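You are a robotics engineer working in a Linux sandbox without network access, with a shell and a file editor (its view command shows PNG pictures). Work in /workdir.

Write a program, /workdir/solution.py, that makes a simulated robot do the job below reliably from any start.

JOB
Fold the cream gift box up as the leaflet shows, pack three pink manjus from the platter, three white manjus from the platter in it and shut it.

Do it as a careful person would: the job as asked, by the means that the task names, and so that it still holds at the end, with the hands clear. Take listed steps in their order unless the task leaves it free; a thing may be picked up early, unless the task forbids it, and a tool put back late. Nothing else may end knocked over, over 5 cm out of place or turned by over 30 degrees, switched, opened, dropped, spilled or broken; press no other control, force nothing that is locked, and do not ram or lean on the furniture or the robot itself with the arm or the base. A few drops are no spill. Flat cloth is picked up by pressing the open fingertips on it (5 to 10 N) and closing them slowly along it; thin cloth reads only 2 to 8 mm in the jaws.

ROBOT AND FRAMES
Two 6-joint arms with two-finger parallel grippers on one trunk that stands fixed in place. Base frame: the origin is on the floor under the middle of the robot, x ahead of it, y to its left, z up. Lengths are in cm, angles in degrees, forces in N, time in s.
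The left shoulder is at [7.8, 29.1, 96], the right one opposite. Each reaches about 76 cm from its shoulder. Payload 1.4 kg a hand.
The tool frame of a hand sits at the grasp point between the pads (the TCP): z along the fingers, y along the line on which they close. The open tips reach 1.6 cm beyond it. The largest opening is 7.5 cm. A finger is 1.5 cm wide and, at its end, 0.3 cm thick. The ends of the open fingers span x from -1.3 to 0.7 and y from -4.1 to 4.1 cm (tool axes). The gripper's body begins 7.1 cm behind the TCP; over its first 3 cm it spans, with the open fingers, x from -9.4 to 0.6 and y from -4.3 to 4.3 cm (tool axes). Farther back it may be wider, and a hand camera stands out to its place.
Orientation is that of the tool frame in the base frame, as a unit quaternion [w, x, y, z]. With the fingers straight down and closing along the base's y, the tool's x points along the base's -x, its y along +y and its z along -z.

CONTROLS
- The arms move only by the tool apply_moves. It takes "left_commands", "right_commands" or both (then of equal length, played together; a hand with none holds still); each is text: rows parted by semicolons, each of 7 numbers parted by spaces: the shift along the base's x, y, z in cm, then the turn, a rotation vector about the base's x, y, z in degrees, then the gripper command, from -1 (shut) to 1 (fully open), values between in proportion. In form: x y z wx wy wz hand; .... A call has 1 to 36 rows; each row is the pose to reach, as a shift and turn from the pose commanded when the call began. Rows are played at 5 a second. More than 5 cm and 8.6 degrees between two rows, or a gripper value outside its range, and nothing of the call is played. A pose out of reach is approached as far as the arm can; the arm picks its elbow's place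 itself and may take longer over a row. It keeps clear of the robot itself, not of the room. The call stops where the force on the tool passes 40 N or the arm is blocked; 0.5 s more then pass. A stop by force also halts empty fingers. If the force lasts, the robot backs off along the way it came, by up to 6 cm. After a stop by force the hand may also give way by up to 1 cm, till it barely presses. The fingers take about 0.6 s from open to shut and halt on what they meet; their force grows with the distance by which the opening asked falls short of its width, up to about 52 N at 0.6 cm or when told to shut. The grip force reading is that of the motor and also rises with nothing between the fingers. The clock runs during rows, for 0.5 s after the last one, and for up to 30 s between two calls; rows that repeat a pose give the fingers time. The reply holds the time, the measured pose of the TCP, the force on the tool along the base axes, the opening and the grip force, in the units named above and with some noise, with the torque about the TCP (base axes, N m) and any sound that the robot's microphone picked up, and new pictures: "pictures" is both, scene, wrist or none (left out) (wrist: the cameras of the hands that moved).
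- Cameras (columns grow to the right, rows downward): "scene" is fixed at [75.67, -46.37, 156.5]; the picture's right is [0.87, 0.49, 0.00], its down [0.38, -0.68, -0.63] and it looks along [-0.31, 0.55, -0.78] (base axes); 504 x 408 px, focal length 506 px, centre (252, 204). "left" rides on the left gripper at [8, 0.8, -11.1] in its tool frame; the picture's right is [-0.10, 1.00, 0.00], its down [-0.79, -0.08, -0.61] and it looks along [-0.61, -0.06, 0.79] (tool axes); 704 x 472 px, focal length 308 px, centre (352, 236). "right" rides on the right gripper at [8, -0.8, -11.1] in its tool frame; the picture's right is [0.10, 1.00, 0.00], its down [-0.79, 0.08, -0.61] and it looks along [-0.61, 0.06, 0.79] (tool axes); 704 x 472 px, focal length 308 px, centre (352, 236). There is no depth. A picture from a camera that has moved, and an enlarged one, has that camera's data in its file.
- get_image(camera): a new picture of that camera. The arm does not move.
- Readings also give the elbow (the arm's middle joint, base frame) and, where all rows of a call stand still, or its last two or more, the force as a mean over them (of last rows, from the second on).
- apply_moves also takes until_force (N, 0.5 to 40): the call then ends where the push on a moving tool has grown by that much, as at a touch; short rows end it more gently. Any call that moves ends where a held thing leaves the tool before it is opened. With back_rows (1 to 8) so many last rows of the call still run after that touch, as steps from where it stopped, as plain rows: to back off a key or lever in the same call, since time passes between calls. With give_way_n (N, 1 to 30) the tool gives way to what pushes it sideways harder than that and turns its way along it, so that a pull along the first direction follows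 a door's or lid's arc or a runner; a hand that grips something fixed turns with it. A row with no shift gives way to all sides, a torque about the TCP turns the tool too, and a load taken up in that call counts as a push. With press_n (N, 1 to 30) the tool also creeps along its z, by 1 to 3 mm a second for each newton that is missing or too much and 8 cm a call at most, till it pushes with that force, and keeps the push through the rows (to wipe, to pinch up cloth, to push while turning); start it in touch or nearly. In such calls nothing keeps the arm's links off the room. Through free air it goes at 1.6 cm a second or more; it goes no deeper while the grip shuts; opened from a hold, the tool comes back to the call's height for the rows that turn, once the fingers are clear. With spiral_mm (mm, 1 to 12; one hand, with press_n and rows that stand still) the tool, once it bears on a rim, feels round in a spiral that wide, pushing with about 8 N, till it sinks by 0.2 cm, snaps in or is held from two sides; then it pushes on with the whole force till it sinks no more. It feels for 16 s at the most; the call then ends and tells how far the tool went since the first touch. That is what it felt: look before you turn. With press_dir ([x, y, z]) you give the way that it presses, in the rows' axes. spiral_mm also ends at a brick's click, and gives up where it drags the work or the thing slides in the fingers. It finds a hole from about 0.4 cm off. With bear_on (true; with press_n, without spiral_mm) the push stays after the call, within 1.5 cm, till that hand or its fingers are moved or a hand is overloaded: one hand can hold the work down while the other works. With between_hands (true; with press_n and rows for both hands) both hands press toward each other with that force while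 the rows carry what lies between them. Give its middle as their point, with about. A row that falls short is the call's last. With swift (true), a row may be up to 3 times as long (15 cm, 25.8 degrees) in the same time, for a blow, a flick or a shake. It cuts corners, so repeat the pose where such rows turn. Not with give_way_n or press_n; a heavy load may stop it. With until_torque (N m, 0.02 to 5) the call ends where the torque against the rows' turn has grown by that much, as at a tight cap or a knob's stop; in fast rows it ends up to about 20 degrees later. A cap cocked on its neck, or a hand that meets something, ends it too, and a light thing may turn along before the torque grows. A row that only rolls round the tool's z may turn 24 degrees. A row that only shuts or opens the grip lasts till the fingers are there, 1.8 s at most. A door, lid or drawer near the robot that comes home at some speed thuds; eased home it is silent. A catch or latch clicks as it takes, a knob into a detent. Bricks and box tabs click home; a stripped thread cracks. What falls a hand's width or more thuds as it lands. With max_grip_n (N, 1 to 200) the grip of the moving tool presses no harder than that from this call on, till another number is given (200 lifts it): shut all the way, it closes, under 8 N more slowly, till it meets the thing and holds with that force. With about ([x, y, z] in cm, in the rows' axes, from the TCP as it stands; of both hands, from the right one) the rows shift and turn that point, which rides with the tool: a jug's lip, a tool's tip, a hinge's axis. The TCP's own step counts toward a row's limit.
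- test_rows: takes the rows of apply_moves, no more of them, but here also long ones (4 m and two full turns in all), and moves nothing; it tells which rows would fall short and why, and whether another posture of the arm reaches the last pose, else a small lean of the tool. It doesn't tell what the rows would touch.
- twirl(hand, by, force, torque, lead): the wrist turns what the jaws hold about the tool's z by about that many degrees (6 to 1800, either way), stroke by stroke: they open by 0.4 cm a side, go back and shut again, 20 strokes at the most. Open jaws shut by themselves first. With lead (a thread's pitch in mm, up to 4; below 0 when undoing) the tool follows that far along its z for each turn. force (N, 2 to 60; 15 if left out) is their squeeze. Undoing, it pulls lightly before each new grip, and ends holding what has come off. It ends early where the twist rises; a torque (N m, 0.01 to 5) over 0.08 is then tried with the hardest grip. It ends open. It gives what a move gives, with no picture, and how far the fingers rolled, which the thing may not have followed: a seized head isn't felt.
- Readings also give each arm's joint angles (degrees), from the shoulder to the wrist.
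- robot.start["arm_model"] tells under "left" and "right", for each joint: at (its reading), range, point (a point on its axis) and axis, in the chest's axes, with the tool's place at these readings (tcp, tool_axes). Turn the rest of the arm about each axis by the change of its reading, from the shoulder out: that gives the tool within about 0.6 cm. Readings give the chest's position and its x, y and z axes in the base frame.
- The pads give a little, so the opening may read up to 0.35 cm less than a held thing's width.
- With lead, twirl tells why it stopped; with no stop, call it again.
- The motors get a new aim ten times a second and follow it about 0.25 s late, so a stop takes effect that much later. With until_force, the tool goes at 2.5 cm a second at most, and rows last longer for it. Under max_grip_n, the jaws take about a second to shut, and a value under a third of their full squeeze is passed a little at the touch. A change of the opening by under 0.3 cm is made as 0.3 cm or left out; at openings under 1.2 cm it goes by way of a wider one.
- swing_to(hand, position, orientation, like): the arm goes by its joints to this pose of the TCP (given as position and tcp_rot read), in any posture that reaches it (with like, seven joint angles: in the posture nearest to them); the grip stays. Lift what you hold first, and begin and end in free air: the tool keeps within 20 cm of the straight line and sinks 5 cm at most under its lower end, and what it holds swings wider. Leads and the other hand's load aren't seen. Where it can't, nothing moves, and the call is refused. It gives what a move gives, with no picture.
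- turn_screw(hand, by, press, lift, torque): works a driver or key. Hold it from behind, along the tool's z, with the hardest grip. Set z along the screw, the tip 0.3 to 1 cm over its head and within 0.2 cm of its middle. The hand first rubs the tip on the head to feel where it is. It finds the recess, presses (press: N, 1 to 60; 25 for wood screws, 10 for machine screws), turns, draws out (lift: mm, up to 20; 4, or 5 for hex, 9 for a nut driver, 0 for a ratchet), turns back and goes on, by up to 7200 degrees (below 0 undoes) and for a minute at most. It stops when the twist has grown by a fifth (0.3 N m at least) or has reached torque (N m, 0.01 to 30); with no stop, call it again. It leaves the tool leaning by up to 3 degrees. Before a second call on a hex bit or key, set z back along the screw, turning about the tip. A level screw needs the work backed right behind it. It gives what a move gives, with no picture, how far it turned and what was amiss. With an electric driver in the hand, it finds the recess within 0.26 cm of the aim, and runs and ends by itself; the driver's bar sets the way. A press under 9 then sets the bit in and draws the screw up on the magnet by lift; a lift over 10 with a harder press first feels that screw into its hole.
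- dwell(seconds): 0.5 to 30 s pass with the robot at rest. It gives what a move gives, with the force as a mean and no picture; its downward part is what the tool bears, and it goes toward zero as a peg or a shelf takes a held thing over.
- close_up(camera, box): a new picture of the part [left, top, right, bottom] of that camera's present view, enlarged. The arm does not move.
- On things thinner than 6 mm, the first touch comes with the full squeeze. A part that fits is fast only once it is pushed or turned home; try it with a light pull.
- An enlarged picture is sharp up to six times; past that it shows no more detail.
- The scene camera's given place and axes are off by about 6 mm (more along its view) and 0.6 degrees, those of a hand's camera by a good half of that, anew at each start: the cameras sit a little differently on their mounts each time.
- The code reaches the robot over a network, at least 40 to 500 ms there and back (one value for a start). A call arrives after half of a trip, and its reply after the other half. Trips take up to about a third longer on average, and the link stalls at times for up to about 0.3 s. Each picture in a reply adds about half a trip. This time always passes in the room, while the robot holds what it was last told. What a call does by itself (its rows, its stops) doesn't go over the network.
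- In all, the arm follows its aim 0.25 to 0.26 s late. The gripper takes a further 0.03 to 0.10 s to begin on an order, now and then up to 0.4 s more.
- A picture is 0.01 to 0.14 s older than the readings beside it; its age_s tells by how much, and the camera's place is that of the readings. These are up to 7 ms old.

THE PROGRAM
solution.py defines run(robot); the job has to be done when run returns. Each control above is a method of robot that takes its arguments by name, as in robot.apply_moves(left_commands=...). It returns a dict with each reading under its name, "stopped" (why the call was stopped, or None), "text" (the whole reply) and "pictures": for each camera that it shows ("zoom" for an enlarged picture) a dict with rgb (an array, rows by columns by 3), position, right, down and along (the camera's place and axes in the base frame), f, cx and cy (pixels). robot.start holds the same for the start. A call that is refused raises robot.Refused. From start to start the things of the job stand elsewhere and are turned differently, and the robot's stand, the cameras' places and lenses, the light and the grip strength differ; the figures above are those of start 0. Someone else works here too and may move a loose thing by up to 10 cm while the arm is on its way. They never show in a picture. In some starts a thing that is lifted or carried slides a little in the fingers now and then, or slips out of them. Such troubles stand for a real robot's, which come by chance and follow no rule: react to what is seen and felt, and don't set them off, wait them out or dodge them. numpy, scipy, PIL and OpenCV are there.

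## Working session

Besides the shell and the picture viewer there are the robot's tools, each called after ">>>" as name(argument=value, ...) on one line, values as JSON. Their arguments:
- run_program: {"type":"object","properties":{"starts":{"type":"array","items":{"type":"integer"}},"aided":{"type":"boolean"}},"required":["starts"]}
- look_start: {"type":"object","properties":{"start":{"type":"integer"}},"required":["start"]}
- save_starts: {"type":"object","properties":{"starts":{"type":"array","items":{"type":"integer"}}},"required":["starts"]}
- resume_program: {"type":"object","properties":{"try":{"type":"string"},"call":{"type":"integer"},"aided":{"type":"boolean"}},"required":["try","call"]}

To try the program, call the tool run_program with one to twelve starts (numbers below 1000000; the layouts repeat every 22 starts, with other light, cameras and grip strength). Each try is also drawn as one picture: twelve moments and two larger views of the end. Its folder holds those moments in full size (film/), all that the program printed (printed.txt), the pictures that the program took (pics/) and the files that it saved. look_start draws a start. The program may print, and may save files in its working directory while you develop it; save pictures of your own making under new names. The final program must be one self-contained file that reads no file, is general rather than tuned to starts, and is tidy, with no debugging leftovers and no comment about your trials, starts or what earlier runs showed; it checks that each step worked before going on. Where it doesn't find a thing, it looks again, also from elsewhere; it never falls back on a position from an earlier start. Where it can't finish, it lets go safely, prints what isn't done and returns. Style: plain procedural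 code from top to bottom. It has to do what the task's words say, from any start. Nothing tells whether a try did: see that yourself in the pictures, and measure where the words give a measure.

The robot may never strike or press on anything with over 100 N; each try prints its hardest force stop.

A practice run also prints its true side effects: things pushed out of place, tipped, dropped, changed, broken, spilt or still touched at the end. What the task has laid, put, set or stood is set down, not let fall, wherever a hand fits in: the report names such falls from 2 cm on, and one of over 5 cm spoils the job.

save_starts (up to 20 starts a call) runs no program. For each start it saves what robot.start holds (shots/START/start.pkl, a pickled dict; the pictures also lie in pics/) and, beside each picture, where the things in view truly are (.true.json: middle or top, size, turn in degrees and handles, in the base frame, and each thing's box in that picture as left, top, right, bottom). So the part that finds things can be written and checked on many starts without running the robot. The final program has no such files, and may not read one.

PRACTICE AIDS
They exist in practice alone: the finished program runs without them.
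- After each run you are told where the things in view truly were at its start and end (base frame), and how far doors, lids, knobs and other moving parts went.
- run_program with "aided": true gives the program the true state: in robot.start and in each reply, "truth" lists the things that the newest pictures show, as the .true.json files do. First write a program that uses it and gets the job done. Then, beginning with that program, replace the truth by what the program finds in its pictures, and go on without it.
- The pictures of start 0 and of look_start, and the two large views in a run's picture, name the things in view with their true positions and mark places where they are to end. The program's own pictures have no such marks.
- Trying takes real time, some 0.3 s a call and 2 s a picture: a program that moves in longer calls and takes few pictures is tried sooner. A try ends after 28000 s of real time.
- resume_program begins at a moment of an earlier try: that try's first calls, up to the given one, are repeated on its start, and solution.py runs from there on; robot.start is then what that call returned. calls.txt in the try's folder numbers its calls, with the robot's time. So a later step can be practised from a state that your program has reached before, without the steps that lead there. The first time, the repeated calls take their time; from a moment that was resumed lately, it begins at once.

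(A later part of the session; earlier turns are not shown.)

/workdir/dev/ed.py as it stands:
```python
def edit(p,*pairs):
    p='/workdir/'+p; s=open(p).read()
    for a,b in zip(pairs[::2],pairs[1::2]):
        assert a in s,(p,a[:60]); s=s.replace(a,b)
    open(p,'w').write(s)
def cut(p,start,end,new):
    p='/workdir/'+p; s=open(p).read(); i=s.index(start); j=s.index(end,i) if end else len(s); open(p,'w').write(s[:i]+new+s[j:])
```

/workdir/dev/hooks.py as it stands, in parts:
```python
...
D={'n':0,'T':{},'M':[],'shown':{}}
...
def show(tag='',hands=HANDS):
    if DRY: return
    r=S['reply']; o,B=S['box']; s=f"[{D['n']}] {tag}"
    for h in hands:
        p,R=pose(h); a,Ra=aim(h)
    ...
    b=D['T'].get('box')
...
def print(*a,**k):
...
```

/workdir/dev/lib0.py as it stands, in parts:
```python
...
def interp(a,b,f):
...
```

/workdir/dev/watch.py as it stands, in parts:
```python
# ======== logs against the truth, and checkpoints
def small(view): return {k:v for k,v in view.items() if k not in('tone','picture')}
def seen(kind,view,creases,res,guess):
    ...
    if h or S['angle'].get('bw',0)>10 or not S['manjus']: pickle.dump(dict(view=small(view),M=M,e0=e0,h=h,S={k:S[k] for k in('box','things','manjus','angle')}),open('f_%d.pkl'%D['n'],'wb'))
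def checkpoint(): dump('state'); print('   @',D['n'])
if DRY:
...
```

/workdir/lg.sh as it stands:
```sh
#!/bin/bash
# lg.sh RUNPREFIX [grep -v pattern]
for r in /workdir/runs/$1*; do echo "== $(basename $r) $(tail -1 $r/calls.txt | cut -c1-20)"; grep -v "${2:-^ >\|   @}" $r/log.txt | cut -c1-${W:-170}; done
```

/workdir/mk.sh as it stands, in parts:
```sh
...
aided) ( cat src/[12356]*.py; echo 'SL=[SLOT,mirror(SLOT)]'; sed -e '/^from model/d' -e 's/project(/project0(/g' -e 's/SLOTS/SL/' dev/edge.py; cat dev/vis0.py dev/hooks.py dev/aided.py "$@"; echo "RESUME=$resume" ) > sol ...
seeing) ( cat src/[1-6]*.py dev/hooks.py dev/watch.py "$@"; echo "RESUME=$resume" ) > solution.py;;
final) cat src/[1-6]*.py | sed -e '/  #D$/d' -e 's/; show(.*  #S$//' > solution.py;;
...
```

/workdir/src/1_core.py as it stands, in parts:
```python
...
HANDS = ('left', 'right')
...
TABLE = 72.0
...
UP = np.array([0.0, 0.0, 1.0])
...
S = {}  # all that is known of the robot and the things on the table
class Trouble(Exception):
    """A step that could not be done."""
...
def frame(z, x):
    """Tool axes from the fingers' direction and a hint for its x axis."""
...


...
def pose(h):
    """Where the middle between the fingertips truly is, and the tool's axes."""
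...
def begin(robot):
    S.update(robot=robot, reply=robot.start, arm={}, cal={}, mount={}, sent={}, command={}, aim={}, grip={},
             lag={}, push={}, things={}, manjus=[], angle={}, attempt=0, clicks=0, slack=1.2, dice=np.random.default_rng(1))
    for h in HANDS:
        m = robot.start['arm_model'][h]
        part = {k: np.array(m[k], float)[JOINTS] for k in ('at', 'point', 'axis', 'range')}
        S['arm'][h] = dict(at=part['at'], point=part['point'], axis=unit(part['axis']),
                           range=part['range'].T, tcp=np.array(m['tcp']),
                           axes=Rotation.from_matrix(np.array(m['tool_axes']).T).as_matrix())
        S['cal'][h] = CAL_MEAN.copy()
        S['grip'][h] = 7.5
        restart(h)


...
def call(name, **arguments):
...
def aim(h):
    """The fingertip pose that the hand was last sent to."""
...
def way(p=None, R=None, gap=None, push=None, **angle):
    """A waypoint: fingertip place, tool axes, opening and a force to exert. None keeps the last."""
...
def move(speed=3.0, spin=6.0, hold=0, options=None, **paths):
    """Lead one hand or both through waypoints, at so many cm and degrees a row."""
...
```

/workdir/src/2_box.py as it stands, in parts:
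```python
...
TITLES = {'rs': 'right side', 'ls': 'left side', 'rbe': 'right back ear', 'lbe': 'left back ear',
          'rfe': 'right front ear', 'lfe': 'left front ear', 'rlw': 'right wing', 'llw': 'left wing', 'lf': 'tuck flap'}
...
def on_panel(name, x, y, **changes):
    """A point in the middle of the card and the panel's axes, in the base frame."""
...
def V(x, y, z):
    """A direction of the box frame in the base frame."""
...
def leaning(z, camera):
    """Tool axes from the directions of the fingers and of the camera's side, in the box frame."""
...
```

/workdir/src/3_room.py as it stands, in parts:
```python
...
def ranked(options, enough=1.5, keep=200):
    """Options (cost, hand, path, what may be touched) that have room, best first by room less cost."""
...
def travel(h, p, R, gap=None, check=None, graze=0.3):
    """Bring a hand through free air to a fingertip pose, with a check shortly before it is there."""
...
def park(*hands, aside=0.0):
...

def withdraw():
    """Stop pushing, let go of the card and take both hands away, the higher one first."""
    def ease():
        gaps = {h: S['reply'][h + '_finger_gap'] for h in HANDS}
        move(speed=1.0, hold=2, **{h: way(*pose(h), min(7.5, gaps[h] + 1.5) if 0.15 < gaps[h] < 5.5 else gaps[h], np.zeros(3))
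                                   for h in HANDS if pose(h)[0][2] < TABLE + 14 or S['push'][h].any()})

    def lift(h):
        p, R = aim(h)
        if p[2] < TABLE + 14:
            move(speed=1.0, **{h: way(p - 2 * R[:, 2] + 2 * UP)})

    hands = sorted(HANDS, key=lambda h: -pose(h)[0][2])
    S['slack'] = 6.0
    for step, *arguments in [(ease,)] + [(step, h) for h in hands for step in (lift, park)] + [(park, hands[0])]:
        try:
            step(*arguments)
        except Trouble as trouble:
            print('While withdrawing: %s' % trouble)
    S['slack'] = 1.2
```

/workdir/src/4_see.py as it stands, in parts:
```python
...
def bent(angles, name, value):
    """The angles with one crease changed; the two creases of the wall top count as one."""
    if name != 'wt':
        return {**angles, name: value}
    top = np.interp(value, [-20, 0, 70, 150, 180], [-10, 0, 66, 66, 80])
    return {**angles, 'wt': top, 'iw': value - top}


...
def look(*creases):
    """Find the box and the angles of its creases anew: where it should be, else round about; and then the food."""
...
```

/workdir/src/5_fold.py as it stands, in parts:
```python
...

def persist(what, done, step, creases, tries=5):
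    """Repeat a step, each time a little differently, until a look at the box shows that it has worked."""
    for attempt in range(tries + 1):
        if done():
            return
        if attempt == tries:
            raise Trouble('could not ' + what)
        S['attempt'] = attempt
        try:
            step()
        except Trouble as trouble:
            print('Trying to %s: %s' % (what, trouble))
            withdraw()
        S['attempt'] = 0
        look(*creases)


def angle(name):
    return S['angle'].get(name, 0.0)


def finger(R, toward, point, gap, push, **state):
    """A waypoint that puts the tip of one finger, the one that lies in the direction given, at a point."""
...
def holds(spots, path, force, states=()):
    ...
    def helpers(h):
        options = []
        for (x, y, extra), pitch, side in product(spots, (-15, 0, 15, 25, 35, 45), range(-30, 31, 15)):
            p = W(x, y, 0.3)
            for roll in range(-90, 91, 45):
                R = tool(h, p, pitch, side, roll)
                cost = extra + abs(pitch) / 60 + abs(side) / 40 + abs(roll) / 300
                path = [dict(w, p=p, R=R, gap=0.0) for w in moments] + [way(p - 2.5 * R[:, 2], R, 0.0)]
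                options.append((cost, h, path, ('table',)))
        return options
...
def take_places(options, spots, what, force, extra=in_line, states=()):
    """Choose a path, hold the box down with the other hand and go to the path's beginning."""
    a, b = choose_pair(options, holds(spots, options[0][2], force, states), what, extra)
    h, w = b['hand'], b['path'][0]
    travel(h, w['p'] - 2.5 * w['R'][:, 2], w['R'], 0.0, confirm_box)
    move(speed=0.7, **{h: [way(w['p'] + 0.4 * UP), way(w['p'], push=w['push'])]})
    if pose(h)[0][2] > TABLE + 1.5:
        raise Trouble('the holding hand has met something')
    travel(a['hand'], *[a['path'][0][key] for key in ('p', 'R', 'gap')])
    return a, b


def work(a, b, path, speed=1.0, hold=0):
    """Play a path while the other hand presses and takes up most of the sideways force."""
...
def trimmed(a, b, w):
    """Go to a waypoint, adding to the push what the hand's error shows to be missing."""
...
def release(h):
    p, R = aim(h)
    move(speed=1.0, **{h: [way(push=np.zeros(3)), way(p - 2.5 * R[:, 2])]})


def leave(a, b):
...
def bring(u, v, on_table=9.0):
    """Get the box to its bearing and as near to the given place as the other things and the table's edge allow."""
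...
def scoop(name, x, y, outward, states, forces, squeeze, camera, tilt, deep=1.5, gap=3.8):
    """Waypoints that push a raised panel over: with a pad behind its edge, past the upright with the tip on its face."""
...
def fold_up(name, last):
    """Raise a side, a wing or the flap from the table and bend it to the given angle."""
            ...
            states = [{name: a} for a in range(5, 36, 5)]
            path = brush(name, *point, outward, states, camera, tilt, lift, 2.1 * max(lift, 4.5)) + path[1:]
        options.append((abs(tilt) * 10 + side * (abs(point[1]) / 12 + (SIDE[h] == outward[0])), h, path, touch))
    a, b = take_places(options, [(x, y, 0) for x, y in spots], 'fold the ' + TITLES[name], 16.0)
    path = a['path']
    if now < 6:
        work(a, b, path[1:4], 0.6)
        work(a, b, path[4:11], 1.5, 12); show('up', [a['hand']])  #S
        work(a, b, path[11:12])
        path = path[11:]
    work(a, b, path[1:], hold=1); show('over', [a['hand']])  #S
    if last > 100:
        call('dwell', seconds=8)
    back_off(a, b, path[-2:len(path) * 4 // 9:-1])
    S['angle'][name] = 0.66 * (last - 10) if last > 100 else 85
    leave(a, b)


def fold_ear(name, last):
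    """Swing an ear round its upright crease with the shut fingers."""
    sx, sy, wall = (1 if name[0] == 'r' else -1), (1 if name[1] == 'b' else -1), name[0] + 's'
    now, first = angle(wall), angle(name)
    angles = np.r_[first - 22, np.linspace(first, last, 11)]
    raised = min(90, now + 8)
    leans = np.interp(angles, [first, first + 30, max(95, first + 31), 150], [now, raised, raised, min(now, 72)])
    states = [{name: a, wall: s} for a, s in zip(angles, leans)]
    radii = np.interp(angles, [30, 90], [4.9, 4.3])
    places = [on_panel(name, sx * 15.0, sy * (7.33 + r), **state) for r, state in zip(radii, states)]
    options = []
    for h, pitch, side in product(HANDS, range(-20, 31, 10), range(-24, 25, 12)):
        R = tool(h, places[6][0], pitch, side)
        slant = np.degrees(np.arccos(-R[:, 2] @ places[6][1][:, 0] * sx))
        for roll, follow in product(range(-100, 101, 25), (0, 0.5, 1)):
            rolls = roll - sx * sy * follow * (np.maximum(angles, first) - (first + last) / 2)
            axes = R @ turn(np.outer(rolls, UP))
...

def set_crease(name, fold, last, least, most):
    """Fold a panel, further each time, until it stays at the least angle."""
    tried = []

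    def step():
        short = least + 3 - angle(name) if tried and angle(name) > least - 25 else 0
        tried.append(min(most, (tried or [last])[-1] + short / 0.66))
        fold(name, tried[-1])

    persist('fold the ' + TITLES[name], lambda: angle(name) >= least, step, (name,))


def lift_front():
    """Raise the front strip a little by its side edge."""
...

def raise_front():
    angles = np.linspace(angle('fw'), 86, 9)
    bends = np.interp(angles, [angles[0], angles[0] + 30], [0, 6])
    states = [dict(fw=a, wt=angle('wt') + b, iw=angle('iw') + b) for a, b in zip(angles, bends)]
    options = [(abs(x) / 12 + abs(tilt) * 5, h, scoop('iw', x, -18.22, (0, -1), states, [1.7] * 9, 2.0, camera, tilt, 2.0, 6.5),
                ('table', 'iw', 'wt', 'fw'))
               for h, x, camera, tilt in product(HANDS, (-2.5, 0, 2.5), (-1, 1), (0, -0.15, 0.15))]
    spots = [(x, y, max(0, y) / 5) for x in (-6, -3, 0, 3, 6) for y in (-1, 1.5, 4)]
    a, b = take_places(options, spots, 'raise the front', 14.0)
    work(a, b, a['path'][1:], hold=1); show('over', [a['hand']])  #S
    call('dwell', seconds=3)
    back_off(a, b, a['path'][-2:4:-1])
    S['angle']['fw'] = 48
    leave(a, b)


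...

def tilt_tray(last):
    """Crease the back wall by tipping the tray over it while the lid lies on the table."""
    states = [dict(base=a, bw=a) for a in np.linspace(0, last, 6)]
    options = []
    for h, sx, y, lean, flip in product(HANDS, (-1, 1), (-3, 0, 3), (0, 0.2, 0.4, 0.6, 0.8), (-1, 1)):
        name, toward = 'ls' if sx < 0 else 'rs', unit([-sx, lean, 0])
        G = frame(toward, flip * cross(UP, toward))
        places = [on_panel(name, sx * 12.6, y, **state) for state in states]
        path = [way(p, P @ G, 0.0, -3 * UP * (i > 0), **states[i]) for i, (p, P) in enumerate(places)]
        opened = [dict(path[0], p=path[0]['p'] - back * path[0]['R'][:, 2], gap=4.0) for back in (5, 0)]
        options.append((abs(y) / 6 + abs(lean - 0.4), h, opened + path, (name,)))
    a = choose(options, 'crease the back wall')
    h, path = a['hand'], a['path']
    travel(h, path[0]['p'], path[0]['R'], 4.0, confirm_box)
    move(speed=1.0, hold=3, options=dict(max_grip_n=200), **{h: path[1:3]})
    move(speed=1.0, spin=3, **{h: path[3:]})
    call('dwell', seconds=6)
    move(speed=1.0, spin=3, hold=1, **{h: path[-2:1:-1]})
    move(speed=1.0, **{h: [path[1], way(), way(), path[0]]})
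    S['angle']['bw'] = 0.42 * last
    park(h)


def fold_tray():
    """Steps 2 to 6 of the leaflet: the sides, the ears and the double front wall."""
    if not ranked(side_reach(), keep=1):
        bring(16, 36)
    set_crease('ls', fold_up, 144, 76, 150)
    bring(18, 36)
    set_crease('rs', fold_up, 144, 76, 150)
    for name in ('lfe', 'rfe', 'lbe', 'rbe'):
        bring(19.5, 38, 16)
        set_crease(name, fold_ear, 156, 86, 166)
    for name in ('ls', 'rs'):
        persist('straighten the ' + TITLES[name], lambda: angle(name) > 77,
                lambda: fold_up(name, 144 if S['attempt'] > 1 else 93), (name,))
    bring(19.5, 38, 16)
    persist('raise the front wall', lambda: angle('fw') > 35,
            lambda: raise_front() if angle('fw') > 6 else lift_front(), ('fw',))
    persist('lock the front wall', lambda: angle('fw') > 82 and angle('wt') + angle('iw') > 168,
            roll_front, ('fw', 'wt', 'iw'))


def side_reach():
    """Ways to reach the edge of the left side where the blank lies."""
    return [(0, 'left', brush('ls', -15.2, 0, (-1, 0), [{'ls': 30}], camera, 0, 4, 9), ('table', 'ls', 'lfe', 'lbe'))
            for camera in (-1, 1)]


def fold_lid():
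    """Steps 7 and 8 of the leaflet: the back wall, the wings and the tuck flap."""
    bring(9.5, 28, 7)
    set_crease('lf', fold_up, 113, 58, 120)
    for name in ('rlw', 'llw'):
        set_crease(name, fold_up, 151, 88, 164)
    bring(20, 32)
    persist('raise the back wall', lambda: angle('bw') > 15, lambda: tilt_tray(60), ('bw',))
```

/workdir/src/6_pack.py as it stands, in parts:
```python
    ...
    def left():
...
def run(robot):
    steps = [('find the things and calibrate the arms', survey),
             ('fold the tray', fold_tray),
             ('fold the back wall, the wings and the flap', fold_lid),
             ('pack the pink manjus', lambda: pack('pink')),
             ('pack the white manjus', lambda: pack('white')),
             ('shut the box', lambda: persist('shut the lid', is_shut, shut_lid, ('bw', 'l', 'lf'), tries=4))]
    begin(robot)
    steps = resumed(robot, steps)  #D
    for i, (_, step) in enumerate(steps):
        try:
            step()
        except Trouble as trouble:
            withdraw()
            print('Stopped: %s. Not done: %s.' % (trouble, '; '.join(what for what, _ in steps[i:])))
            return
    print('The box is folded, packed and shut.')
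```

```bash
cd /workdir; ./lg.sh 071_start8 'zzzz'
```

```text
== 071_start8 328 932.2 s close_up
   food 6  [1.5 1.6 1.7 1.5 1.7 1.6] [7. 7. 7. 6. 6. 6.]
   calibrated 0.56 0.99 [0.98 1.   0.92 1.   0.97 0.93 0.95 0.98 0.94 0.98]
   food 43  [0.8 0.8 0.8 0.8 0.7 0.7] [7. 7. 7. 6. 6. 6.]
 = [45] look u22.7 v40.0 -49 q0.99 e[0. 0.] -1
   @ 46
 > fold the left side l c0.0 ls7.0 p[-13. 0. 3.] z[0.1 -0. ] r c0.6 base6.8 p[6. -0. 0.] z[-0. 0.4]
[53] up L [-10.7 -0. 3. ] e[0.4 -0. -0.2] F[-10. -1. 0.] g6.6 ls=32 box[ 0.3 -0.4]-1
   # 55 stopped in row 5 (left hand): the force on the tool passed its limit at 40 N (the readings are from after the stop); the commanded pose is now the measured one
Trying to fold the left side: the move ended early: stopped in row 5 (left hand): the force on the tool passed its limit at 40 N (the readings are from after the stop); t
 = [61] look u22.8 v40.1 -49 q0.99 e[0. 0.] 0 ls13
   @ 62
 > fold the left side l c0.0 ls7.0 p[-13. 0. 4.] z[0.2 0. ] r c0.8 base6.8 p[6. -0. 0.] z[-0. 0.4]
[68] over L [-5.6 0.3 2.5] e[-0.1 0.3 0. ] F[-5. -1. 7.] g4.0 lfe=-5 ls=137 lbe=-5 box[ 0.3 -0.4]0
 = [74] look u22.7 v40.2 -49 q0.95 e[ 0.1 -0. ] 0 ls81
   @ 75
 > move the box l c0.0 lbe1.5 p[-11. 3. 7.] z[0. 0.]
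[80] moved L [-14.9 -2.5 3.3] e[0.3 -0.2 -0. ] F[2. 1. -0.] g0.2 lfe=-1 ls=88 lbe=-1 box[-4.4 -4.9]4
 = [83] look u17.8 v36.1 -45 q0.91 e[0. 0.] -0
   @ 84
 > fold the right side r c0.5 rs7.0 p[13. -6. 3.] z[-0.1 -0. ] l c0.8 ls1.2 p[-3. -5. 0.] z[0.7 0.1]
Trying to fold the right side: the right hand is held up
 = [96] look u14.9 v36.7 -48 q0.98 e[ 0. -0.] -0 rs-0
   @ 97
 > fold the right side r c1.0 rs7.0 p[13. -6. 3.] z[-0.1 0. ] l c1.0 robot1.0 p[-3. -2. 0.] z[0.4 0.1]
[104] up R [11.2 -6.9 2. ] e[0.1 -0.9 -1.2] F[12. -1. 0.] g6.6 ls=81 rs=20 box[ 0.2 -0.5]-0
[106] over R [5.3 -6.5 2.6] e[-0.2 -0.5 0.1] F[4. -1. 8.] g3.8 rfe=-7 rs=138 box[ 0.2 -0.5]-0
 = [112] look u15.1 v36.7 -48 q0.94 e[ 0. -0.] -0 rs84
   @ 113
 > move the box l c0.0 lbe1.5 p[-11. 3. 7.] z[0. 0.]
[118] moved L [-6.6 3.6 3.1] e[-0. -0.3 -0.3] F[-1. -0. -0.] g0.2 ls=89 box[3.9 1.2]2
 = [121] look u18.8 v38.2 -45 q0.90 e[ 0. -0.] 0
   @ 122
 > fold the left front ear l c6.8 robot-0.0 p[-14. -11. 5.] z[0.2 -0.4] r c0.5 rs1.0 p[6. -10. 0.] z[0. 0.]
[129] over L [-9.3 -4.8 3.3] e[-1.1 -1. 0.1] F[1. -0. 0.] g0.0 lfe=156 ls=68 rfe=-1 rs=83 box[1.  0.1]-4
 = [135] look u19.6 v38.8 -49 q0.91 e[0.1 0. ] -0 ls67 lfe94
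   @ 136
 > fold the right front ear r c4.8 rfe5.3 p[14. -11. 6.] z[0.2 0.4] l c0.0 rs2.6 p[0. 4. 0.] z[0. 0.]
[143] over R [9.6 -4.4 3. ] e[1.2 -0.7 -0.4] F[0. -2. 1.] g0.0 rfe=1 rs=78 rbe=-1 box[ 0.2 -0.4]-0
 = [149] look u19.6 v38.8 -49 q0.91 e[0.1 0. ] -0 rs78 rfe1
   @ 150
 > fold the right front ear r c5.2 rfe5.2 p[15. -11. 5.] z[0.1 0.5] l c0.2 ls3.9 p[-5. 4. 0.] z[0. 0.]
[157] over R [9.3 -4.3 3. ] e[0.9 -0.5 -0.4] F[-0. -1. 1.] g0.0 lfe=93 rs=76 box[ 0.3 -0.4]-0
 = [163] look u19.6 v38.8 -49 q0.91 e[0.1 0. ] -0 rfe2
   @ 164
 > fold the right front ear r c5.4 rfe5.1 p[15. -11. 5.] z[0.1 0.5] l c0.3 ls4.0 p[-5. 4. 0.] z[0. 0.]
[171] over R [9.6 -4.2 3. ] e[1.2 -0.5 -0.4] F[-1. -1. 1.] g0.0 rs=74 box[ 0.3 -0.4]-0
 = [177] look u19.6 v38.8 -49 q0.90 e[0.1 0. ] -0 rfe1
   @ 178
 > fold the right front ear r c5.5 rfe5.5 p[14. -11. 5.] z[-0. 0.2] l c0.2 ls4.0 p[-5. 4. 0.] z[0. 0.]
[185] over R [8.2 -5.4 2.7] e[0.4 -1.3 -0.7] F[-2. -3. 1.] g0.0 rfe=135 rs=63 box[ 0.3 -0.4]-0
 = [191] look u19.6 v38.8 -49 q0.88 e[0.1 0. ] -0 rs70 rfe82
   @ 192
 > fold the right front ear r c1.9 rs5.7 p[8. -11. 7.] z[-0.2 0.3] l c0.1 ls4.0 p[-5. 4. 0.] z[0. 0.]
[199] over R [10. -3.7 2.6] e[0.4 -0.5 -0.3] F[-1. -3. 1.] g0.0 rfe=167 rs=69 box[ 0.3 -0.4]-0
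 = [205] look u19.6 v38.8 -48 q0.89 e[0.1 0. ] -1 rfe102
   @ 206
 > fold the left back ear l c2.7 ls5.1 p[-15. 11. 5.] z[0.4 -0.2] r c0.2 lfe2.9 p[-0. -4. 0.] z[-0. 0.3]
[213] over L [-9.3 3.6 3. ] e[-0.5 -0.1 -0.2] F[2. 1. -0.] g0.0 ls=70 rfe=100 lbe=167 box[ 0.2 -0.5]-1
 = [219] look u19.6 v38.8 -48 q0.89 e[0.1 0. ] -1 lbe99
   @ 220
 > fold the right back ear l c8.2 rs3.7 p[15. 11. 5.] z[0.2 0.3] r c1.1 robot1.9 p[-6. -10. 0.] z[-0.2 0.5]
[227] over L [9.3 3.7 3.2] e[0.5 0. -0.1] F[-1. 1. 0.] g0.0 rs=74 rbe=164 box[ 0.2 -0.2]-1
 = [233] look u19.6 v39.2 -49 q0.90 e[0. 0.] -0 rs75 rbe97
   @ 234
 > fold the left side l c0.0 lbe5.5 p[-11. -0. 7.] z[0.1 0. ] r c0.4 rfe2.3 p[3. 0. 0.] z[-0. 0.3]
[240] over L [-8.2 0.1 3.7] e[0.1 0.1 -0.1] F[-2. 1. 0.] g3.9 ls=92 lbe=99 rbe=98 box[ 0.2 -0.5]-0
 = [245] look u19.6 v39.2 -49 q0.91 e[0. 0.] -0 ls81
   @ 246
 > fold the right side r c1.5 rfe6.3 p[11. -6. 7.] z[-0.1 0.1] l c0.2 lfe2.2 p[-6. -2. 0.] z[0.2 0.1]
[252] over R [8.8 -6.4 4.7] e[0.5 -0.4 0.9] F[3. -0. 4.] g3.8 ls=82 rfe=104 rs=92 box[ 0.2 -0.5]-0
 = [257] look u19.6 v39.2 -49 q0.92 e[0. 0.] -0 rs85
   @ 258
 > lift the front r c1.0 rs1.6 p[8. -15. 3.] z[-0.1 0. ] l c0.8 robot1.2 p[-4. -5. 0.] z[0.3 -0.2]
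[265] up R [6. -15.8 4.8] e[-0.5 -1.6 -0.4] F[8. -4. -1.] g6.6 iw=4 wt=5 fw=26 rfe=99 box[ 0.3 -0.6]-1
 = [271] look u19.7 v39.1 -50 q0.90 e[-0. -0.] -0 fw9
   @ 272
 > raise the front r c0.1 robot3.4 p[-0. -16. 5.] z[0. 0.2] l c1.7 rbe1.5 p[0. 4. 0.] z[0.3 -0.4]
[278] over R [0.2 -5.3 8.8] e[0.2 -0.8 -0.1] F[1. -5. 1.] g6.5 iw=6 wt=7 fw=78 box[ 0.2 -0.5]-0
 = [284] look u19.7 v39.0 -50 q0.88 e[-0. 0.] -0 fw43
   @ 285
 > roll the front r c0.0 base1.9 p[0. -16. 8.] z[-0. 0.2] l c0.4 lbe1.0 p[-3. 2. 0.] z[0.1 -0.2]
[319] rolled R [-0.1 -6.5 2.3] e[-0.1 0.1 0.2] F[1. -3. 8.] g2.5 lfe=90 iw=54 wt=97 fw=89 ls=90 rfe=90 box[ 0.2 -0.5]-0
[321] pull R [0.1 -6.6 2.5] e[0.1 0.1 0.3] F[0. -4. -0.] g1.7 lfe=92 iw=78 wt=84 fw=90 ls=89 rfe=92 box[ 0.2 -0.4]-0
 = [327] look u19.7 v39.0 -50 q0.85 e[0.1 0. ] -0 rfe102 lfe93/86 fw54 wt64 iw34/43
   @ 328
```

```bash
cd /workdir; ./lg.sh 071_start0 'zzzz' | tail -32; ./lg.sh 071_start13 'zzzz' | tail -16; ls runs/071_start8*/ | grep -v pkl; ls runs/071_start8*/pics | tail -8; nproc
```

```text
[143] moved L [-10.7 0. 3.3] e[0.1 -0.3 0.1] F[-0. 0. -1.] g0.2 lfe=102 ls=89 box[ 0.5 -1.3]5
 = [146] look u18.2 v38.2 -45 q0.85 e[-0.1 -0. ] -1 ls82
   @ 147
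 > fold the right front ear r c4.7 rfe5.3 p[14. -11. 6.] z[0.2 0.3] l c0.0 rs2.5 p[-0. 4. 0.] z[0. 0.]
[154] over R [8.6 -3.6 3.4] e[0.2 0.1 0.1] F[-2. -2. 0.] g0.0 ls=82 rfe=151 rs=71 box[ 0.9 -0. ]-1
 = [160] look u18.2 v38.2 -45 q0.85 e[-0.1 -0. ] -1 rs72 rfe91
   @ 161
 > fold the left back ear l c2.3 ls5.5 p[-14. 11. 6.] z[0.4 -0.2] r c0.4 rs1.9 p[5. -0. 0.] z[-0. 0.3]
[168] over L [-9. 3.4 2.9] e[-0.6 -0.3 -0.2] F[3. 1. 1.] g0.0 ls=64 rfe=90 lbe=158 box[ 0.9 -0. ]-1
 = [174] look u18.2 v38.2 -45 q0.86 e[-0.1 -0. ] -1 ls67 lbe94
   @ 175
 > fold the right back ear l c7.2 rs4.1 p[15. 11. 5.] z[0.1 0.3] r c0.8 robot1.8 p[-5. -10. 0.] z[-0.1 0.4]
[182] over L [9. 3.7 3.3] e[0.4 -0. 0.2] F[-3. -0. 1.] g0.0 rs=76 rbe=161 box[0.8 0. ]-1
 = [188] look u18.1 v38.3 -45 q0.93 e[-0.1 0. ] -1 rs77 rbe96
   @ 189
 > fold the left side l c0.0 lbe5.7 p[-11. 0. 7.] z[0.1 0. ] r c0.2 rfe2.2 p[6. -2. 0.] z[-0. 0.3]
[195] over L [-8.1 0.2 3.7] e[0.1 0.2 -0.1] F[-2. -1. 0.] g3.8 ls=91 lbe=94 rbe=96 box[ 0.9 -0. ]-1
 = [200] look u18.1 v38.3 -45 q0.93 e[-0.1 0. ] -1 ls83
   @ 201
 > lift the front r c1.0 rs1.6 p[8. -15. 3.] z[-0.1 -0. ] l c0.5 lbe1.0 p[-4. -3. 0.] z[0.1 -0.2]
[208] up R [5.5 -15.3 5.2] e[-1.1 -1.1 -0.1] F[7. -7. -1.] g6.6 fw=32 wt=4 ls=82 iw=2 box[ 1.1 -0.2]-5
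 = [214] look u18.4 v38.1 -50 q0.91 e[-0.1 0. ] -0 fw13
   @ 215
 > raise the front r c0.3 robot1.9 p[-0. -16. 6.] z[0. 0.2] l c1.8 rbe1.9 p[0. 4. 0.] z[0.2 -0.4]
[221] over R [-0.1 -4.5 9.2] e[-0.1 -0. 0.3] F[-0. -4. 2.] g6.5 fw=84 wt=7 iw=6 box[0.8 0. ]-0
 = [227] look u18.4 v38.0 -50 q0.92 e[-0.1 0.1] -0 fw47
   @ 228
 > roll the front r c0.0 base1.9 p[-0. -16. 9.] z[0. 0.2] l c1.1 rbe1.9 p[0. 4. 0.] z[0.2 -0.4]
[258] rolled R [-0. -6.9 2.3] e[-0. -0.3 0.1] F[-1. -1. 4.] g2.3 lfe=166 fw=87 wt=140 iw=9 rfe=167 box[0.8 0.1]-0
[260] pull R [-0.2 -6.7 2.8] e[-0.2 -0. 0.6] F[0. -2. 1.] g2.0 lfe=165 fw=85 wt=149 iw=1 rfe=166 bw=2 box[0.8 0.1]-0
 = [266] look u18.2 v38.2 -50 q0.79 e[ 0.1 -0.1] -0 rs68 ls70/66 fw60 wt65 iw41/2
   @ 267
[187] over L [8.4 -0.1 3.4] e[0.2 -0.1 -0.4] F[4. -0. -1.] g3.8 ls=82 rs=92 box[0.8 1.2]0
 = [192] look u19.1 v38.0 -48 q0.91 e[ 0. -0.] 0 rs83
   @ 193
 > lift the front r c1.0 rs1.6 p[8. -16. 3.] z[-0.1 -0. ] l c0.9 fw0.7 p[0. -6. 0.] z[0.1 -0.5]
[200] up R [6.2 -14.3 5.1] e[-0.3 -0.2 -0.1] F[7. -4. -1.] g6.6 fw=32 wt=4 iw=3 rs=82 box[0.9 1.1]0
 = [206] look u19.1 v37.9 -48 q0.89 e[ 0. -0.] 0 fw13
   @ 207
 > raise the front r c0.1 robot2.5 p[0. -16. 6.] z[0. 0.2] l c1.8 lbe1.5 p[-0. 4. 0.] z[0.2 -0.4]
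[213] over R [-0.2 -4.5 9.3] e[-0.2 0. 0.4] F[1. -4. 1.] g6.5 fw=83 wt=7 iw=6 box[0.9 1.1]0
 = [219] look u19.1 v37.9 -48 q0.86 e[ 0.1 -0. ] 0 fw46
   @ 220
 > roll the front r c0.2 base1.9 p[2. -16. 9.] z[0. 0.2] l c0.4 lbe1.2 p[-3. 2. 0.] z[0.1 -0.2]
Trying to lock the front wall: the right hand is held up
 = [247] look u20.3 v35.7 -47 q0.26 e[ 1.9 -4.8] -2 rs47 ls85/67 lbe87/74 lfe90/81 fw72 wt36 iw1
 = [249] look u24.3 v34.1 -48 q0.60 e[ 0.2 -0.8] -1 ls79/67 lbe76 rfe86 lfe79 fw37 wt67 iw13
   @ 250
calls.txt
film
film.png
log.txt
pics
printed.txt
solution.py
332_zoom.json
332_zoom.png
334_zoom.json
334_zoom.png
376_zoom.json
376_zoom.png
377_zoom.json
377_zoom.png
2
```

```bash
cd /workdir; grep -h "" runs/04[1-3]*/printed.txt | cut -c1-190 | head -70; sed -n '/def roll_front/,/^def /p' dev/f5.py | head -5
```

```text
   sync [40.8 12.8] -49.0 {'ls': 83, 'lfe': 96, 'rfe': 91, 'lbe': 97, 'iw': 1, 'rs': 84, 'fw': 46, 'wt': 1, 'rbe': 98}
 > roll the front r c0.2 base1.4 p[ 2. -16.  9.] z[ 0.  0.2 -1. ] x[-1. -0. -0.] l c0.2 iw1.4 p[-6. 2. 0.] z[ 0.2 0.1 -1. ] x[-0.8 -0.5 -0.3] apart 1.4
[184] (87, 46, 13)[1. -1. -2.] R [2.47 -6.7  7.77] e[-0.03 0.2  0.19] r1 F[-1. -2. 5.] g4.84 lfe=106 fw=92 wt=33 iw=13 rfe=109 box[-0.1  0.1  0.1] -49 t0
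[189] (88, 60, 14)[1. -3. 3.] R [2.54 -6.18 5.5 ] e[0.04 0.14 -0.96] r0 F[-1. 2. 3.] g5.13 lfe=96 fw=90 wt=53 iw=31 rfe=96 box[-0.1  0.1  0.1] -49 t0
[192] (88, 62, 25)[1. -2. 3.] R [2.54 -6.27 5.42] e[0.04 -0.4 -0.17] r1 F[-1. 3. 3.] g5.13 fw=89 wt=55 rfe=94 box[-0.1  0.1  0.1] -49 t0
[193] (88, 58, 42)[1. -1. 3.] R [2.56 -5.84 4.8 ] e[0.06 -0.25 0.01] r1 F[-2. -1. 4.] g4.47 lfe=100 fw=91 wt=58 ls=84 iw=36 rfe=97 box[-0.1  0.1  0.1] -49 t0
[195] (88, 54, 59)[1. -1. 1.] R [2.54 -5.77 4.25] e[0.04 -0.09 0.14] r0 F[-1. -3. 7.] g4.18 lfe=99 wt=55 ls=86 iw=50 rs=85 box[-0.1  0.1  0.1] -49 t0
[197] (88, 52, 75)[1. -1. 3.] R [2.51 -5.96 3.04] e[0.01 -0.06 -0.37] r1 F[0. 2. 5.] g3.78 lfe=94 wt=73 ls=88 iw=56 rfe=94 rs=88 box[-0.1  0.1  0.1] -49 t0
[198] (89, 52, 90)[1. -1. 2.] R [2.55 -6.28 2.85] e[0.05 -0.06 0.16] r0 F[-1. -2. 2.] g3.19 lfe=90 fw=88 wt=79 iw=59 rfe=90 box[-0.1  0.1  0.1] -49 t0
[202] (89, 56, 100)[-0. -0. -2.] R [2.48 -6.5  2.22] e[-0.02 0.14 0.05] r1 F[0. 1. 4.] g2.42 wt=88 ls=89 iw=66 rs=89 box[-0.1  0.1  0.1] -49 t0
[203] squeeze R [2.46 -6.72 2.06] e[-0.04 -0.08 -0.12] r0 F[0. -4. 6.] g1.85 fw=90 wt=87 iw=76 box[-0.1  0.1  0.1] -49 t0
   sync [40.8 12.9] -49.0 {'ls': 89, 'lfe': 90, 'rfe': 90, 'lbe': 97, 'iw': 79, 'rs': 89, 'fw': 90, 'wt': 84, 'rbe': 98}
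[207] off R [2.56 -6.87 8.01] e[-0.01 -0.16 -0.17] r1 F[1. -3. -1.] g2.97 fw=53 wt=49 ls=83 iw=46 rfe=88 rs=84 box[0.  0.  0.1] -49 t0
   sync [40.8 12.9] -49.0 {'ls': 83, 'lfe': 90, 'rfe': 88, 'lbe': 97, 'iw': 46, 'rs': 84, 'fw': 53, 'wt': 49, 'rbe': 98}
[204] full R [2.4 -6.69 2.16] e[-0.1 -0.06 -0.02] r1 F[0. -6. 2.] g1.61 lfe=92 fw=90 wt=78 iw=88 rfe=92 box[-0.1  0.1  0.1] -49 t0
   sync [40.8 12.9] -49.0 {'ls': 89, 'lfe': 92, 'rfe': 92, 'lbe': 97, 'iw': 90, 'rs': 89, 'fw': 90, 'wt': 77, 'rbe': 98}
[206] pull R [2.6 -6.98 2.33] e[0.03 -0.27 0.15] r1 F[1. -0. -2.] g0.86 wt=70 iw=110 rfe=90 box[0.  0.  0.1] -48 t0
   sync [40.8 12.9] -48.0 {'ls': 89, 'lfe': 92, 'rfe': 90, 'lbe': 97, 'iw': 110, 'rs': 88, 'fw': 90, 'wt': 70, 'rbe': 98}
[208] down R [2.43 -7.09 2.18] e[-0.03 -0.35 0.01] r1 F[0. -0. 8.] g0.86  box[0.  0.  0.1] -48 t0
   sync [40.8 12.9] -48.0 {'ls': 89, 'lfe': 92, 'rfe': 90, 'lbe': 97, 'iw': 110, 'rs': 88, 'fw': 90, 'wt': 70, 'rbe': 98}
[210] off R [2.44 -6.94 8.08] e[-0.02 -0.19 -0.09] r1 F[0. 0. -1.] g3.10 fw=53 wt=49 iw=62 rfe=87 rs=84 box[0.  0.  0.1] -48 t0
   sync [40.8 12.9] -48.0 {'ls': 83, 'lfe': 92, 'rfe': 87, 'lbe': 97, 'iw': 62, 'rs': 84, 'fw': 53, 'wt': 49, 'rbe': 98}
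   travel score left -1.7
[210] light R [2.6 -6.97 2.25] e[0.03 -0.27 0.07] r1 F[0. 3. 2.] g0.88 lfe=90 wt=70 iw=110 box[0.1 0.1 0.1] -48 t0
   sync [40.9 12.9] -48.0 {'ls': 88, 'lfe': 90, 'rfe': 90, 'lbe': 97, 'iw': 110, 'rs': 88, 'fw': 90, 'wt': 70, 'rbe': 98}
[212] down 10 R [2.55 -7.19 2.1 ] e[0.15 -0.37 -0.08] r1 F[-0. -1. 12.] g0.88  box[-0.1  0.1  0.1] -48 t0
   sync [40.9 13. ] -48.0 {'ls': 88, 'lfe': 90, 'rfe': 90, 'lbe': 97, 'iw': 110, 'rs': 88, 'fw': 90, 'wt': 70, 'rbe': 98}
[214] down 17 R [2.5 -7.33 1.97] e[0.04 -0.45 -0.21] r1 F[0. -1. 19.] g0.88 wt=71 iw=109 box[0.  0.  0.1] -48 t0
   sync [40.9 13. ] -48.0 {'ls': 88, 'lfe': 90, 'rfe': 90, 'lbe': 97, 'iw': 109, 'rs': 88, 'fw': 90, 'wt': 71, 'rbe': 98}
   # 216 heard: click, click
[216] down 24 R [2.55 -7.58 1.68] e[0.08 -0.69 -0.5 ] r1 F[-0. -1. 26.] g0.90 wt=80 iw=101 box[0.  0.  0.1] -48 t0
   sync [40.9 13. ] -48.0 {'ls': 89, 'lfe': 90, 'rfe': 90, 'lbe': 97, 'iw': 101, 'rs': 89, 'fw': 90, 'wt': 80, 'rbe': 98}
[218] off R [2.44 -6.9  8.17] e[-0.03 -0.  -0. ] r1 F[-0. -1. -0.] g3.01 fw=90 box[ 0.1 -0.1  0.2] -48 t0
   sync [40.9 12.9] -48.0 {'ls': 89, 'lfe': 90, 'rfe': 90, 'lbe': 97, 'iw': 100, 'rs': 89, 'fw': 90, 'wt': 79, 'rbe': 98}
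def roll_front(reach=3.9):
    inward, options = V(0, 1, 0), []
    now = S['angle']['fw']
    states = [(now - 10, 0, 0, 0), (now, 0, 0, 0), ((now + 86) / 2, 3, 3, 1), (85, 6, 6, 1.5), (87, 14, 11, 2), (87, 30, 13, 2.5), (87, 46, 13, 3), (88, 60, 14, 4),
              (88, 62, 25, 6), (88, 58, 42, 7), (88, 54, 59, 8), (88, 52, 75, 8), (89, 52, 90, 8), (89, 56, 100, 8)]
```

```bash
cd /workdir
cat dev/ed.py; cd dev; cat > /tmp/e.py <<'E'
from ed import *
F='../src/5_fold.py'
cut(F,'def persist(','def angle(','''def persist(what, done, step, creases, place=None, tries=5):
    """Repeat a step, each time a little differently, until a look at the box shows that it has worked."""
    for attempt in range(tries + 1):
        if done():
            return
        if attempt == tries:
            raise Trouble('could not ' + what)
        if place:
            place()
        S['attempt'] = attempt
        try:
            step()
        except Trouble as trouble:
            print('Trying to %s: %s' % (what, trouble))
            withdraw()
        S['attempt'] = 0
        look(*creases)


''')
edit(F,"cost = extra + abs(pitch) / 60 + abs(side) / 40","cost = extra + abs(pitch) / 60 + max(0, pitch - 25) / 15 + abs(side) / 40",
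"""    travel(h, w['p'] - 2.5 * w['R'][:, 2], w['R'], 0.0, confirm_box)
""","""    travel(h, w['p'] - 2.5 * w['R'][:, 2], w['R'], 0.0, confirm_box)
    S['holder'] = h
""",
"""    p, R = aim(h)
    move(speed=1.0, **{h: [way(push=np.zeros(3)), way(p - 2.5 * R[:, 2])]})
""","""    p, R = aim(h)
    move(speed=1.0, **{h: [way(push=np.zeros(3)), way(p - 2.5 * R[:, 2])]})
    S['holder'] = None
""",
"""        work(a, b, path[11:12])
        path = path[11:]
    work(a, b, path[1:], hold=1)""","""        work(a, b, path[11:12])
        path = path[11:]
    work(a, b, path[1:3], 0.5)
    work(a, b, path[3:], hold=1)""",
"radii = np.interp(angles, [30, 90], [4.9, 4.3])","radii = np.interp(angles, [30, 90], [4.4, 4.1])",
"def set_crease(name, fold, last, least, most):","def set_crease(name, fold, last, least, most, place):",
"lambda: angle(name) >= least, step, (name,))","lambda: angle(name) >= least, step, (name,), place)")
cut(F,'def raise_front(','def tilt_tray(','''def strip_at(fw, total):
    """The front wall's angle, with a total bend shared out between the two creases of the wall top."""
    return dict(fw=fw, wt=min(0.47 * total, 72), iw=total - min(0.47 * total, 72))


def raise_front():
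    """Raise the front wall, and crease the wall top by turning the pinched inner wall against it."""
    angles, total = np.linspace(angle('fw'), 78, 9), angle('wt') + angle('iw')
    states = [strip_at(a, total + np.interp(a, [angles[0], angles[0] + 30], [0, 12])) for a in angles]
    options = []
    for h, x, camera, tilt, low in product(HANDS, (-2.5, 0, 2.5), (-1, 1), (0, -0.15, 0.15), (8, 16, 26)):
        path = scoop('iw', x, -18.22, (0, -1), states, [1.7] * 9, 2.0, camera, tilt, 2.0, 6.5)
        G = frame([tilt, 1, 0], [camera, 0, 0])
        for fw, bend, force in [(76, 14, 0), (76, 14, 0), (60, 35, 4), (43, 58, 5), (low + 8, 80, 6), (low, 92, 6), (32, 52, 0)]:
            state = strip_at(fw, bend)
            point, P = on_panel('iw', x, -15.2, **state)
            push = on_panel('fw', 0, 0, **state)[1] @ [0, -force, -0.8 * force]
            path.append(way(point, P @ G, 3.0 * (len(path) == 12), push, **state))
        path += [dict(path[-1], gap=4.0), dict(path[-1], p=path[-1]['p'] - 4.5 * path[-1]['R'][:, 2], gap=4.0)]
        options.append((abs(x) / 12 + abs(tilt) * 5 + abs(low - 16) / 30, h, path, ('table', 'iw', 'wt', 'fw')))
    spots = [(x, y, max(0, y) / 5) for x in (-6, -3, 0, 3, 6) for y in (-1, 1.5, 4)]
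    a, b = take_places(options, spots, 'raise the front', 18.0)
    h, path = a['hand'], a['path']
    work(a, b, path[1:12]); show('over', [h])  #S
    work(a, b, path[12:13], 0.7)
    move(hold=4, options=dict(max_grip_n=200), **{h: path[13]}); show('pinch', [h])  #S
    work(a, b, path[14:18], hold=1); show('bent', [h])  #S
    call('dwell', seconds=7)
    work(a, b, path[18:20], hold=3)
    work(a, b, path[20:])
    S['angle'].update(strip_at(28, 48))
    leave(a, b)


# Front wall, total bend of the wall top, place of the fingertip on the inner wall and its push, on the way over the ears.
ROLL = [(78, 78, -17.3, 4), (81, 92, -17.3, 5), (84, 105, -17.3, 6), (86, 118, -17.3, 7), (88, 131, -17.4, 8),
        (89, 144, -17.5, 8), (89, 155, -17.7, 8), (89, 162, -17.9, 8)]


def roll_front():
    """Roll the front strip over the ears, pinch it and slide it down till its tabs click into the base."""
    inward, options = V(0, 1, 0), []
    fw, total = angle('fw'), angle('wt') + angle('iw')
    states = [(fw - 12, total, -17.3, 0)]
    states += [(fw + f * max(0, 74 - fw), total + 12 * f, -17.3, 2 * f) for f in np.linspace(0, 1, 4)]
    states += [s for s in ROLL if s[1] > min(total + 15, 150)]
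    for h, x, camera, tilt, lean in product(HANDS, (-2.5, 0, 2.5), (-1, 1), (0, -0.15, 0.15), (0.1, 0.2)):
        path = []
        for fw, total, y, force in states:
            R = leaning((tilt, lean * np.interp(total, [100, 150], [1, 0]), -1), (camera, 0, 0))
            state = strip_at(fw, total)
            point, P = on_panel('iw', x, y, **state)
            point = point - 0.15 * P[:, 2] - np.interp(fw + total, [50, 85, 97, 163, 180], [1.1, 0.55, 0.3, 0.22, 0]) * inward
            wall = on_panel('fw', x, -12.75, **state)[0] - 0.15 * inward
            span = (point - wall) @ R[:, 1] * np.sign(R[:, 1] @ inward) + np.interp(fw + total, [180, 215], [0.8, 0])
            push = force * P[:, 2] * ([1, 1, 1] if force < 3 else UP)
            path.append(finger(R, inward, point, np.clip(span, 0, 7.5) * (fw + total > 110), push, **state))
        path.insert(0, dict(path[0], p=path[0]['p'] + 3 * UP))
        options.append((abs(x) / 12 + abs(tilt) * 5 + (0.2 - lean) * 3, h, path, ('iw', 'wt', 'fw', 'rfe', 'lfe', 'base')))
    spots = [(x, y, max(0, y - 2) / 5) for x in (-6, -3, 0, 3, 6) for y in (2, 4, 5.5)]
    swing = [strip_at(93, total) for total in range(60, 130, 10)]
    a, b = take_places(options, spots, 'roll the front', 16.0, lambda a, b: 0.0, swing)
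    h, path = a['hand'], a['path']
    work(a, b, path[1:6]); show('raised', [h])  #S
    for w in path[6:]:
        trimmed(a, b, w); show('roll %d' % sum(w['angle'].values()), [h])  #S
    S['clicks'] = 0
    for pull in (0, 3, 5):
        if S['reply'][h + '_finger_gap'] > 1.15:
            move(hold=4, options=dict(max_grip_n=12), **{h: way(gap=0.0, push=pull * UP)}); show('soft', [h])  #S
            move(hold=5, options=dict(max_grip_n=200), **{h: way(gap=0.0)}); show('hard', [h])  #S
    move(**{h: way(push=np.zeros(3))})
    if S['reply'][h + '_finger_gap'] > 1.15:
        raise Trouble('the inner wall does not close')
    S['angle'].update(fw=90, wt=80, iw=100, rs=90, ls=90, rfe=90, lfe=90)
    release(b['hand'])
    park(b['hand'])
    move(hold=3, options=dict(max_grip_n=18), **{h: way(gap=0.0)})
    for force in (10, 17, 24, 28):
        if S['clicks'] < 2:
            move(hold=2, **{h: way(push=-force * UP)}); show('down', [h])  #S
    move(speed=0.7, **{h: [way(push=np.zeros(3)), way(gap=3.2), way(), way(), way(aim(h)[0] + 7 * UP)]})
    park(h)


''')
cut(F,'def fold_tray(','def side_reach(','''def fold_tray():
    """Steps 2 to 6 of the leaflet: the sides, the ears and the double front wall."""
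    def reach_side():
        if not ranked(side_reach(), keep=1):
            bring(16, 36)

    def straighten():
        bring(19.5, 38, 16)
        for name in tops:
            persist('straighten the ' + TITLES[name], lambda: angle(name) > min(tops[name] - 4, 80),
                    lambda: fold_up(name, 94), (name,), tries=3)

    set_crease('ls', fold_up, 147, 78, 152, reach_side)
    tops = {'ls': angle('ls')}
    set_crease('rs', fold_up, 147, 78, 152, lambda: bring(18, 36))
    tops['rs'] = angle('rs')
    for name in ('lfe', 'rfe', 'lbe', 'rbe'):
        set_crease(name, fold_ear, 150 if name[1] == 'f' else 154, 84, 166, lambda: bring(19.5, 38, 16))
    persist('raise the front wall', lambda: angle('fw') > 12 and angle('wt') + angle('iw') > 30,
            lambda: raise_front() if angle('fw') > 6 else lift_front(), ('fw', 'wt'), straighten)
    persist('lock the front wall', lambda: angle('fw') > 82 and angle('wt') + angle('iw') > 165,
            roll_front, ('fw', 'wt', 'iw'), straighten)


''')
edit(F,"""    bring(9.5, 28, 7)
    set_crease('lf', fold_up, 113, 58, 120)
    for name in ('rlw', 'llw'):
        set_crease(name, fold_up, 151, 88, 164)
    bring(20, 32)
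    persist('raise the back wall', lambda: angle('bw') > 15, lambda: tilt_tray(60), ('bw',))""","""    for name, *angles in (('lf', 113, 58, 120), ('rlw', 151, 88, 164), ('llw', 151, 88, 164)):
        set_crease(name, fold_up, *angles, lambda: bring(9.5, 28, 7))
    persist('raise the back wall', lambda: angle('bw') > 15, lambda: tilt_tray(60), ('bw',), lambda: bring(20, 32))""")
edit('../src/6_pack.py',"""        bring(20, 32)
        persist('pack a %s manju' % colour, lambda: len(left()) <= count, step, (), tries=6)""","""        persist('pack a %s manju' % colour, lambda: len(left()) <= count, step, (), lambda: bring(20, 32), tries=6)""",
"shut_lid, ('bw', 'l', 'lf'), tries=4))]","shut_lid, ('bw', 'l', 'lf'), lambda: bring(20, 32), 4))]")
edit('../src/4_see.py',"top = np.interp(value, [-20, 0, 70, 150, 180], [-10, 0, 66, 66, 80])","top = np.interp(value, [-20, 0, 160], [-10, 0, 80])")
edit('../src/1_core.py',"attempt=0, clicks=0, slack=1.2, dice","attempt=0, clicks=0, slack=1.2, holder=None,\n             dice")
cut('../src/3_room.py','def withdraw(',None,'''def withdraw():
    """Stop pushing, let go of the card and take the hands away, last the one that holds the box down."""
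    def ease(h):
        (p, R), gap = pose(h), S['reply'][h + '_finger_gap']
        if p[2] < TABLE + 14 or S['push'][h].any():
            move(speed=1.0, hold=3, **{h: way(p, R, min(7.5, gap + 2) if gap > 0.15 else 0.0, np.zeros(3))})

    def lift(h):
        p, R = aim(h)
        rise = np.clip(TABLE + 10 - p[2], 2, 7) / 2
        if p[2] < TABLE + 14:
            move(speed=1.0, **{h: way(p + rise * (UP - R[:, 2]))})

    hands = sorted(HANDS, key=lambda h: (h == S['holder'], -pose(h)[0][2]))
    steps = [(ease, h) for h in hands if h != S['holder']] + [(lift, hands[0])] + [(ease, h) for h in hands if h == S['holder']]
    S['slack'], S['holder'] = 6.0, None
    for step, h in steps + [(park, hands[0]), (lift, hands[1]), (park, hands[1]), (park, hands[0])]:
        try:
            step(h)
        except Trouble as trouble:
            print('While withdrawing: %s' % trouble)
    S['slack'] = 1.2
''')
edit('watch.py',"print('   @',D['n'])","print('   @',D['n'],'cpu %d wall %d'%(time.process_time(),time.time()-T0))","def small(","T0=time.time()\ndef small(")
E
python3 - <<'E'
import re
print(open('ed.py').read())
E
cat dry.py
```

```text
def edit(p,*pairs):
    p='/workdir/'+p; s=open(p).read()
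    for a,b in zip(pairs[::2],pairs[1::2]):
        assert a in s,(p,a[:60]); s=s.replace(a,b)
    open(p,'w').write(s)
def cut(p,start,end,new):
    p='/workdir/'+p; s=open(p).read(); i=s.index(start); j=s.index(end,i) if end else len(s); open(p,'w').write(s[:i]+new+s[j:])
def edit(p,*pairs):
    p='/workdir/'+p; s=open(p).read()
    for a,b in zip(pairs[::2],pairs[1::2]):
        assert a in s,(p,a[:60]); s=s.replace(a,b)
    open(p,'w').write(s)
def cut(p,start,end,new):
    p='/workdir/'+p; s=open(p).read(); i=s.index(start); j=s.index(end,i) if end else len(s); open(p,'w').write(s[:i]+new+s[j:])

"""dry run: python3 dry.py start [why]  (solution.py with a perfect kinematic robot)"""
import sys,os,pickle,json,numpy as np,time
os.makedirs('/tmp/dry',exist_ok=True); os.chdir('/tmp/dry')
G={'DRY':True,'WHYALL':len(sys.argv)>2}; exec(compile(open('/workdir/solution.py').read(),'solution.py','exec'),G); S=G['S']
k=int(sys.argv[1]) if len(sys.argv)>1 else 0
st=pickle.load(open(f'/workdir/shots/{k}/start.pkl','rb'))
st['truth']=json.load(open(f'/workdir/shots/{k}/pics/000_scene.true.json'))['things']
class Fake:
    start=st; Refused=RuntimeError
    def __getattr__(s,n): return lambda **k: dict({a:b for a,b in st.items() if a!='truth'},text='',stopped=None)
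_play=G['play']
def play(rows,hold=0,**o):
    _play(rows,hold,**o); r=S['reply']=dict(S['reply'])
    for h in G['HANDS']:
        r[h+'_joint angles']=list(np.insert(S['aim'][h],2,0)); r[h+'_finger_gap']=S['grip'][h] or (4.4 if S['angle'].get('bw',0)>10 else 0.9)
G['play']=play; G['joints']=lambda h:S['aim'][h]
_d=G['call']
def call(n,**k):
    r=S['reply']; out=_d(n,**k); S['reply']=r; return out
G['call']=call
t=time.time(); G['run'](Fake()); print('dry done',k,G['D']['n'],'calls',round(time.time()-t),'s')
```

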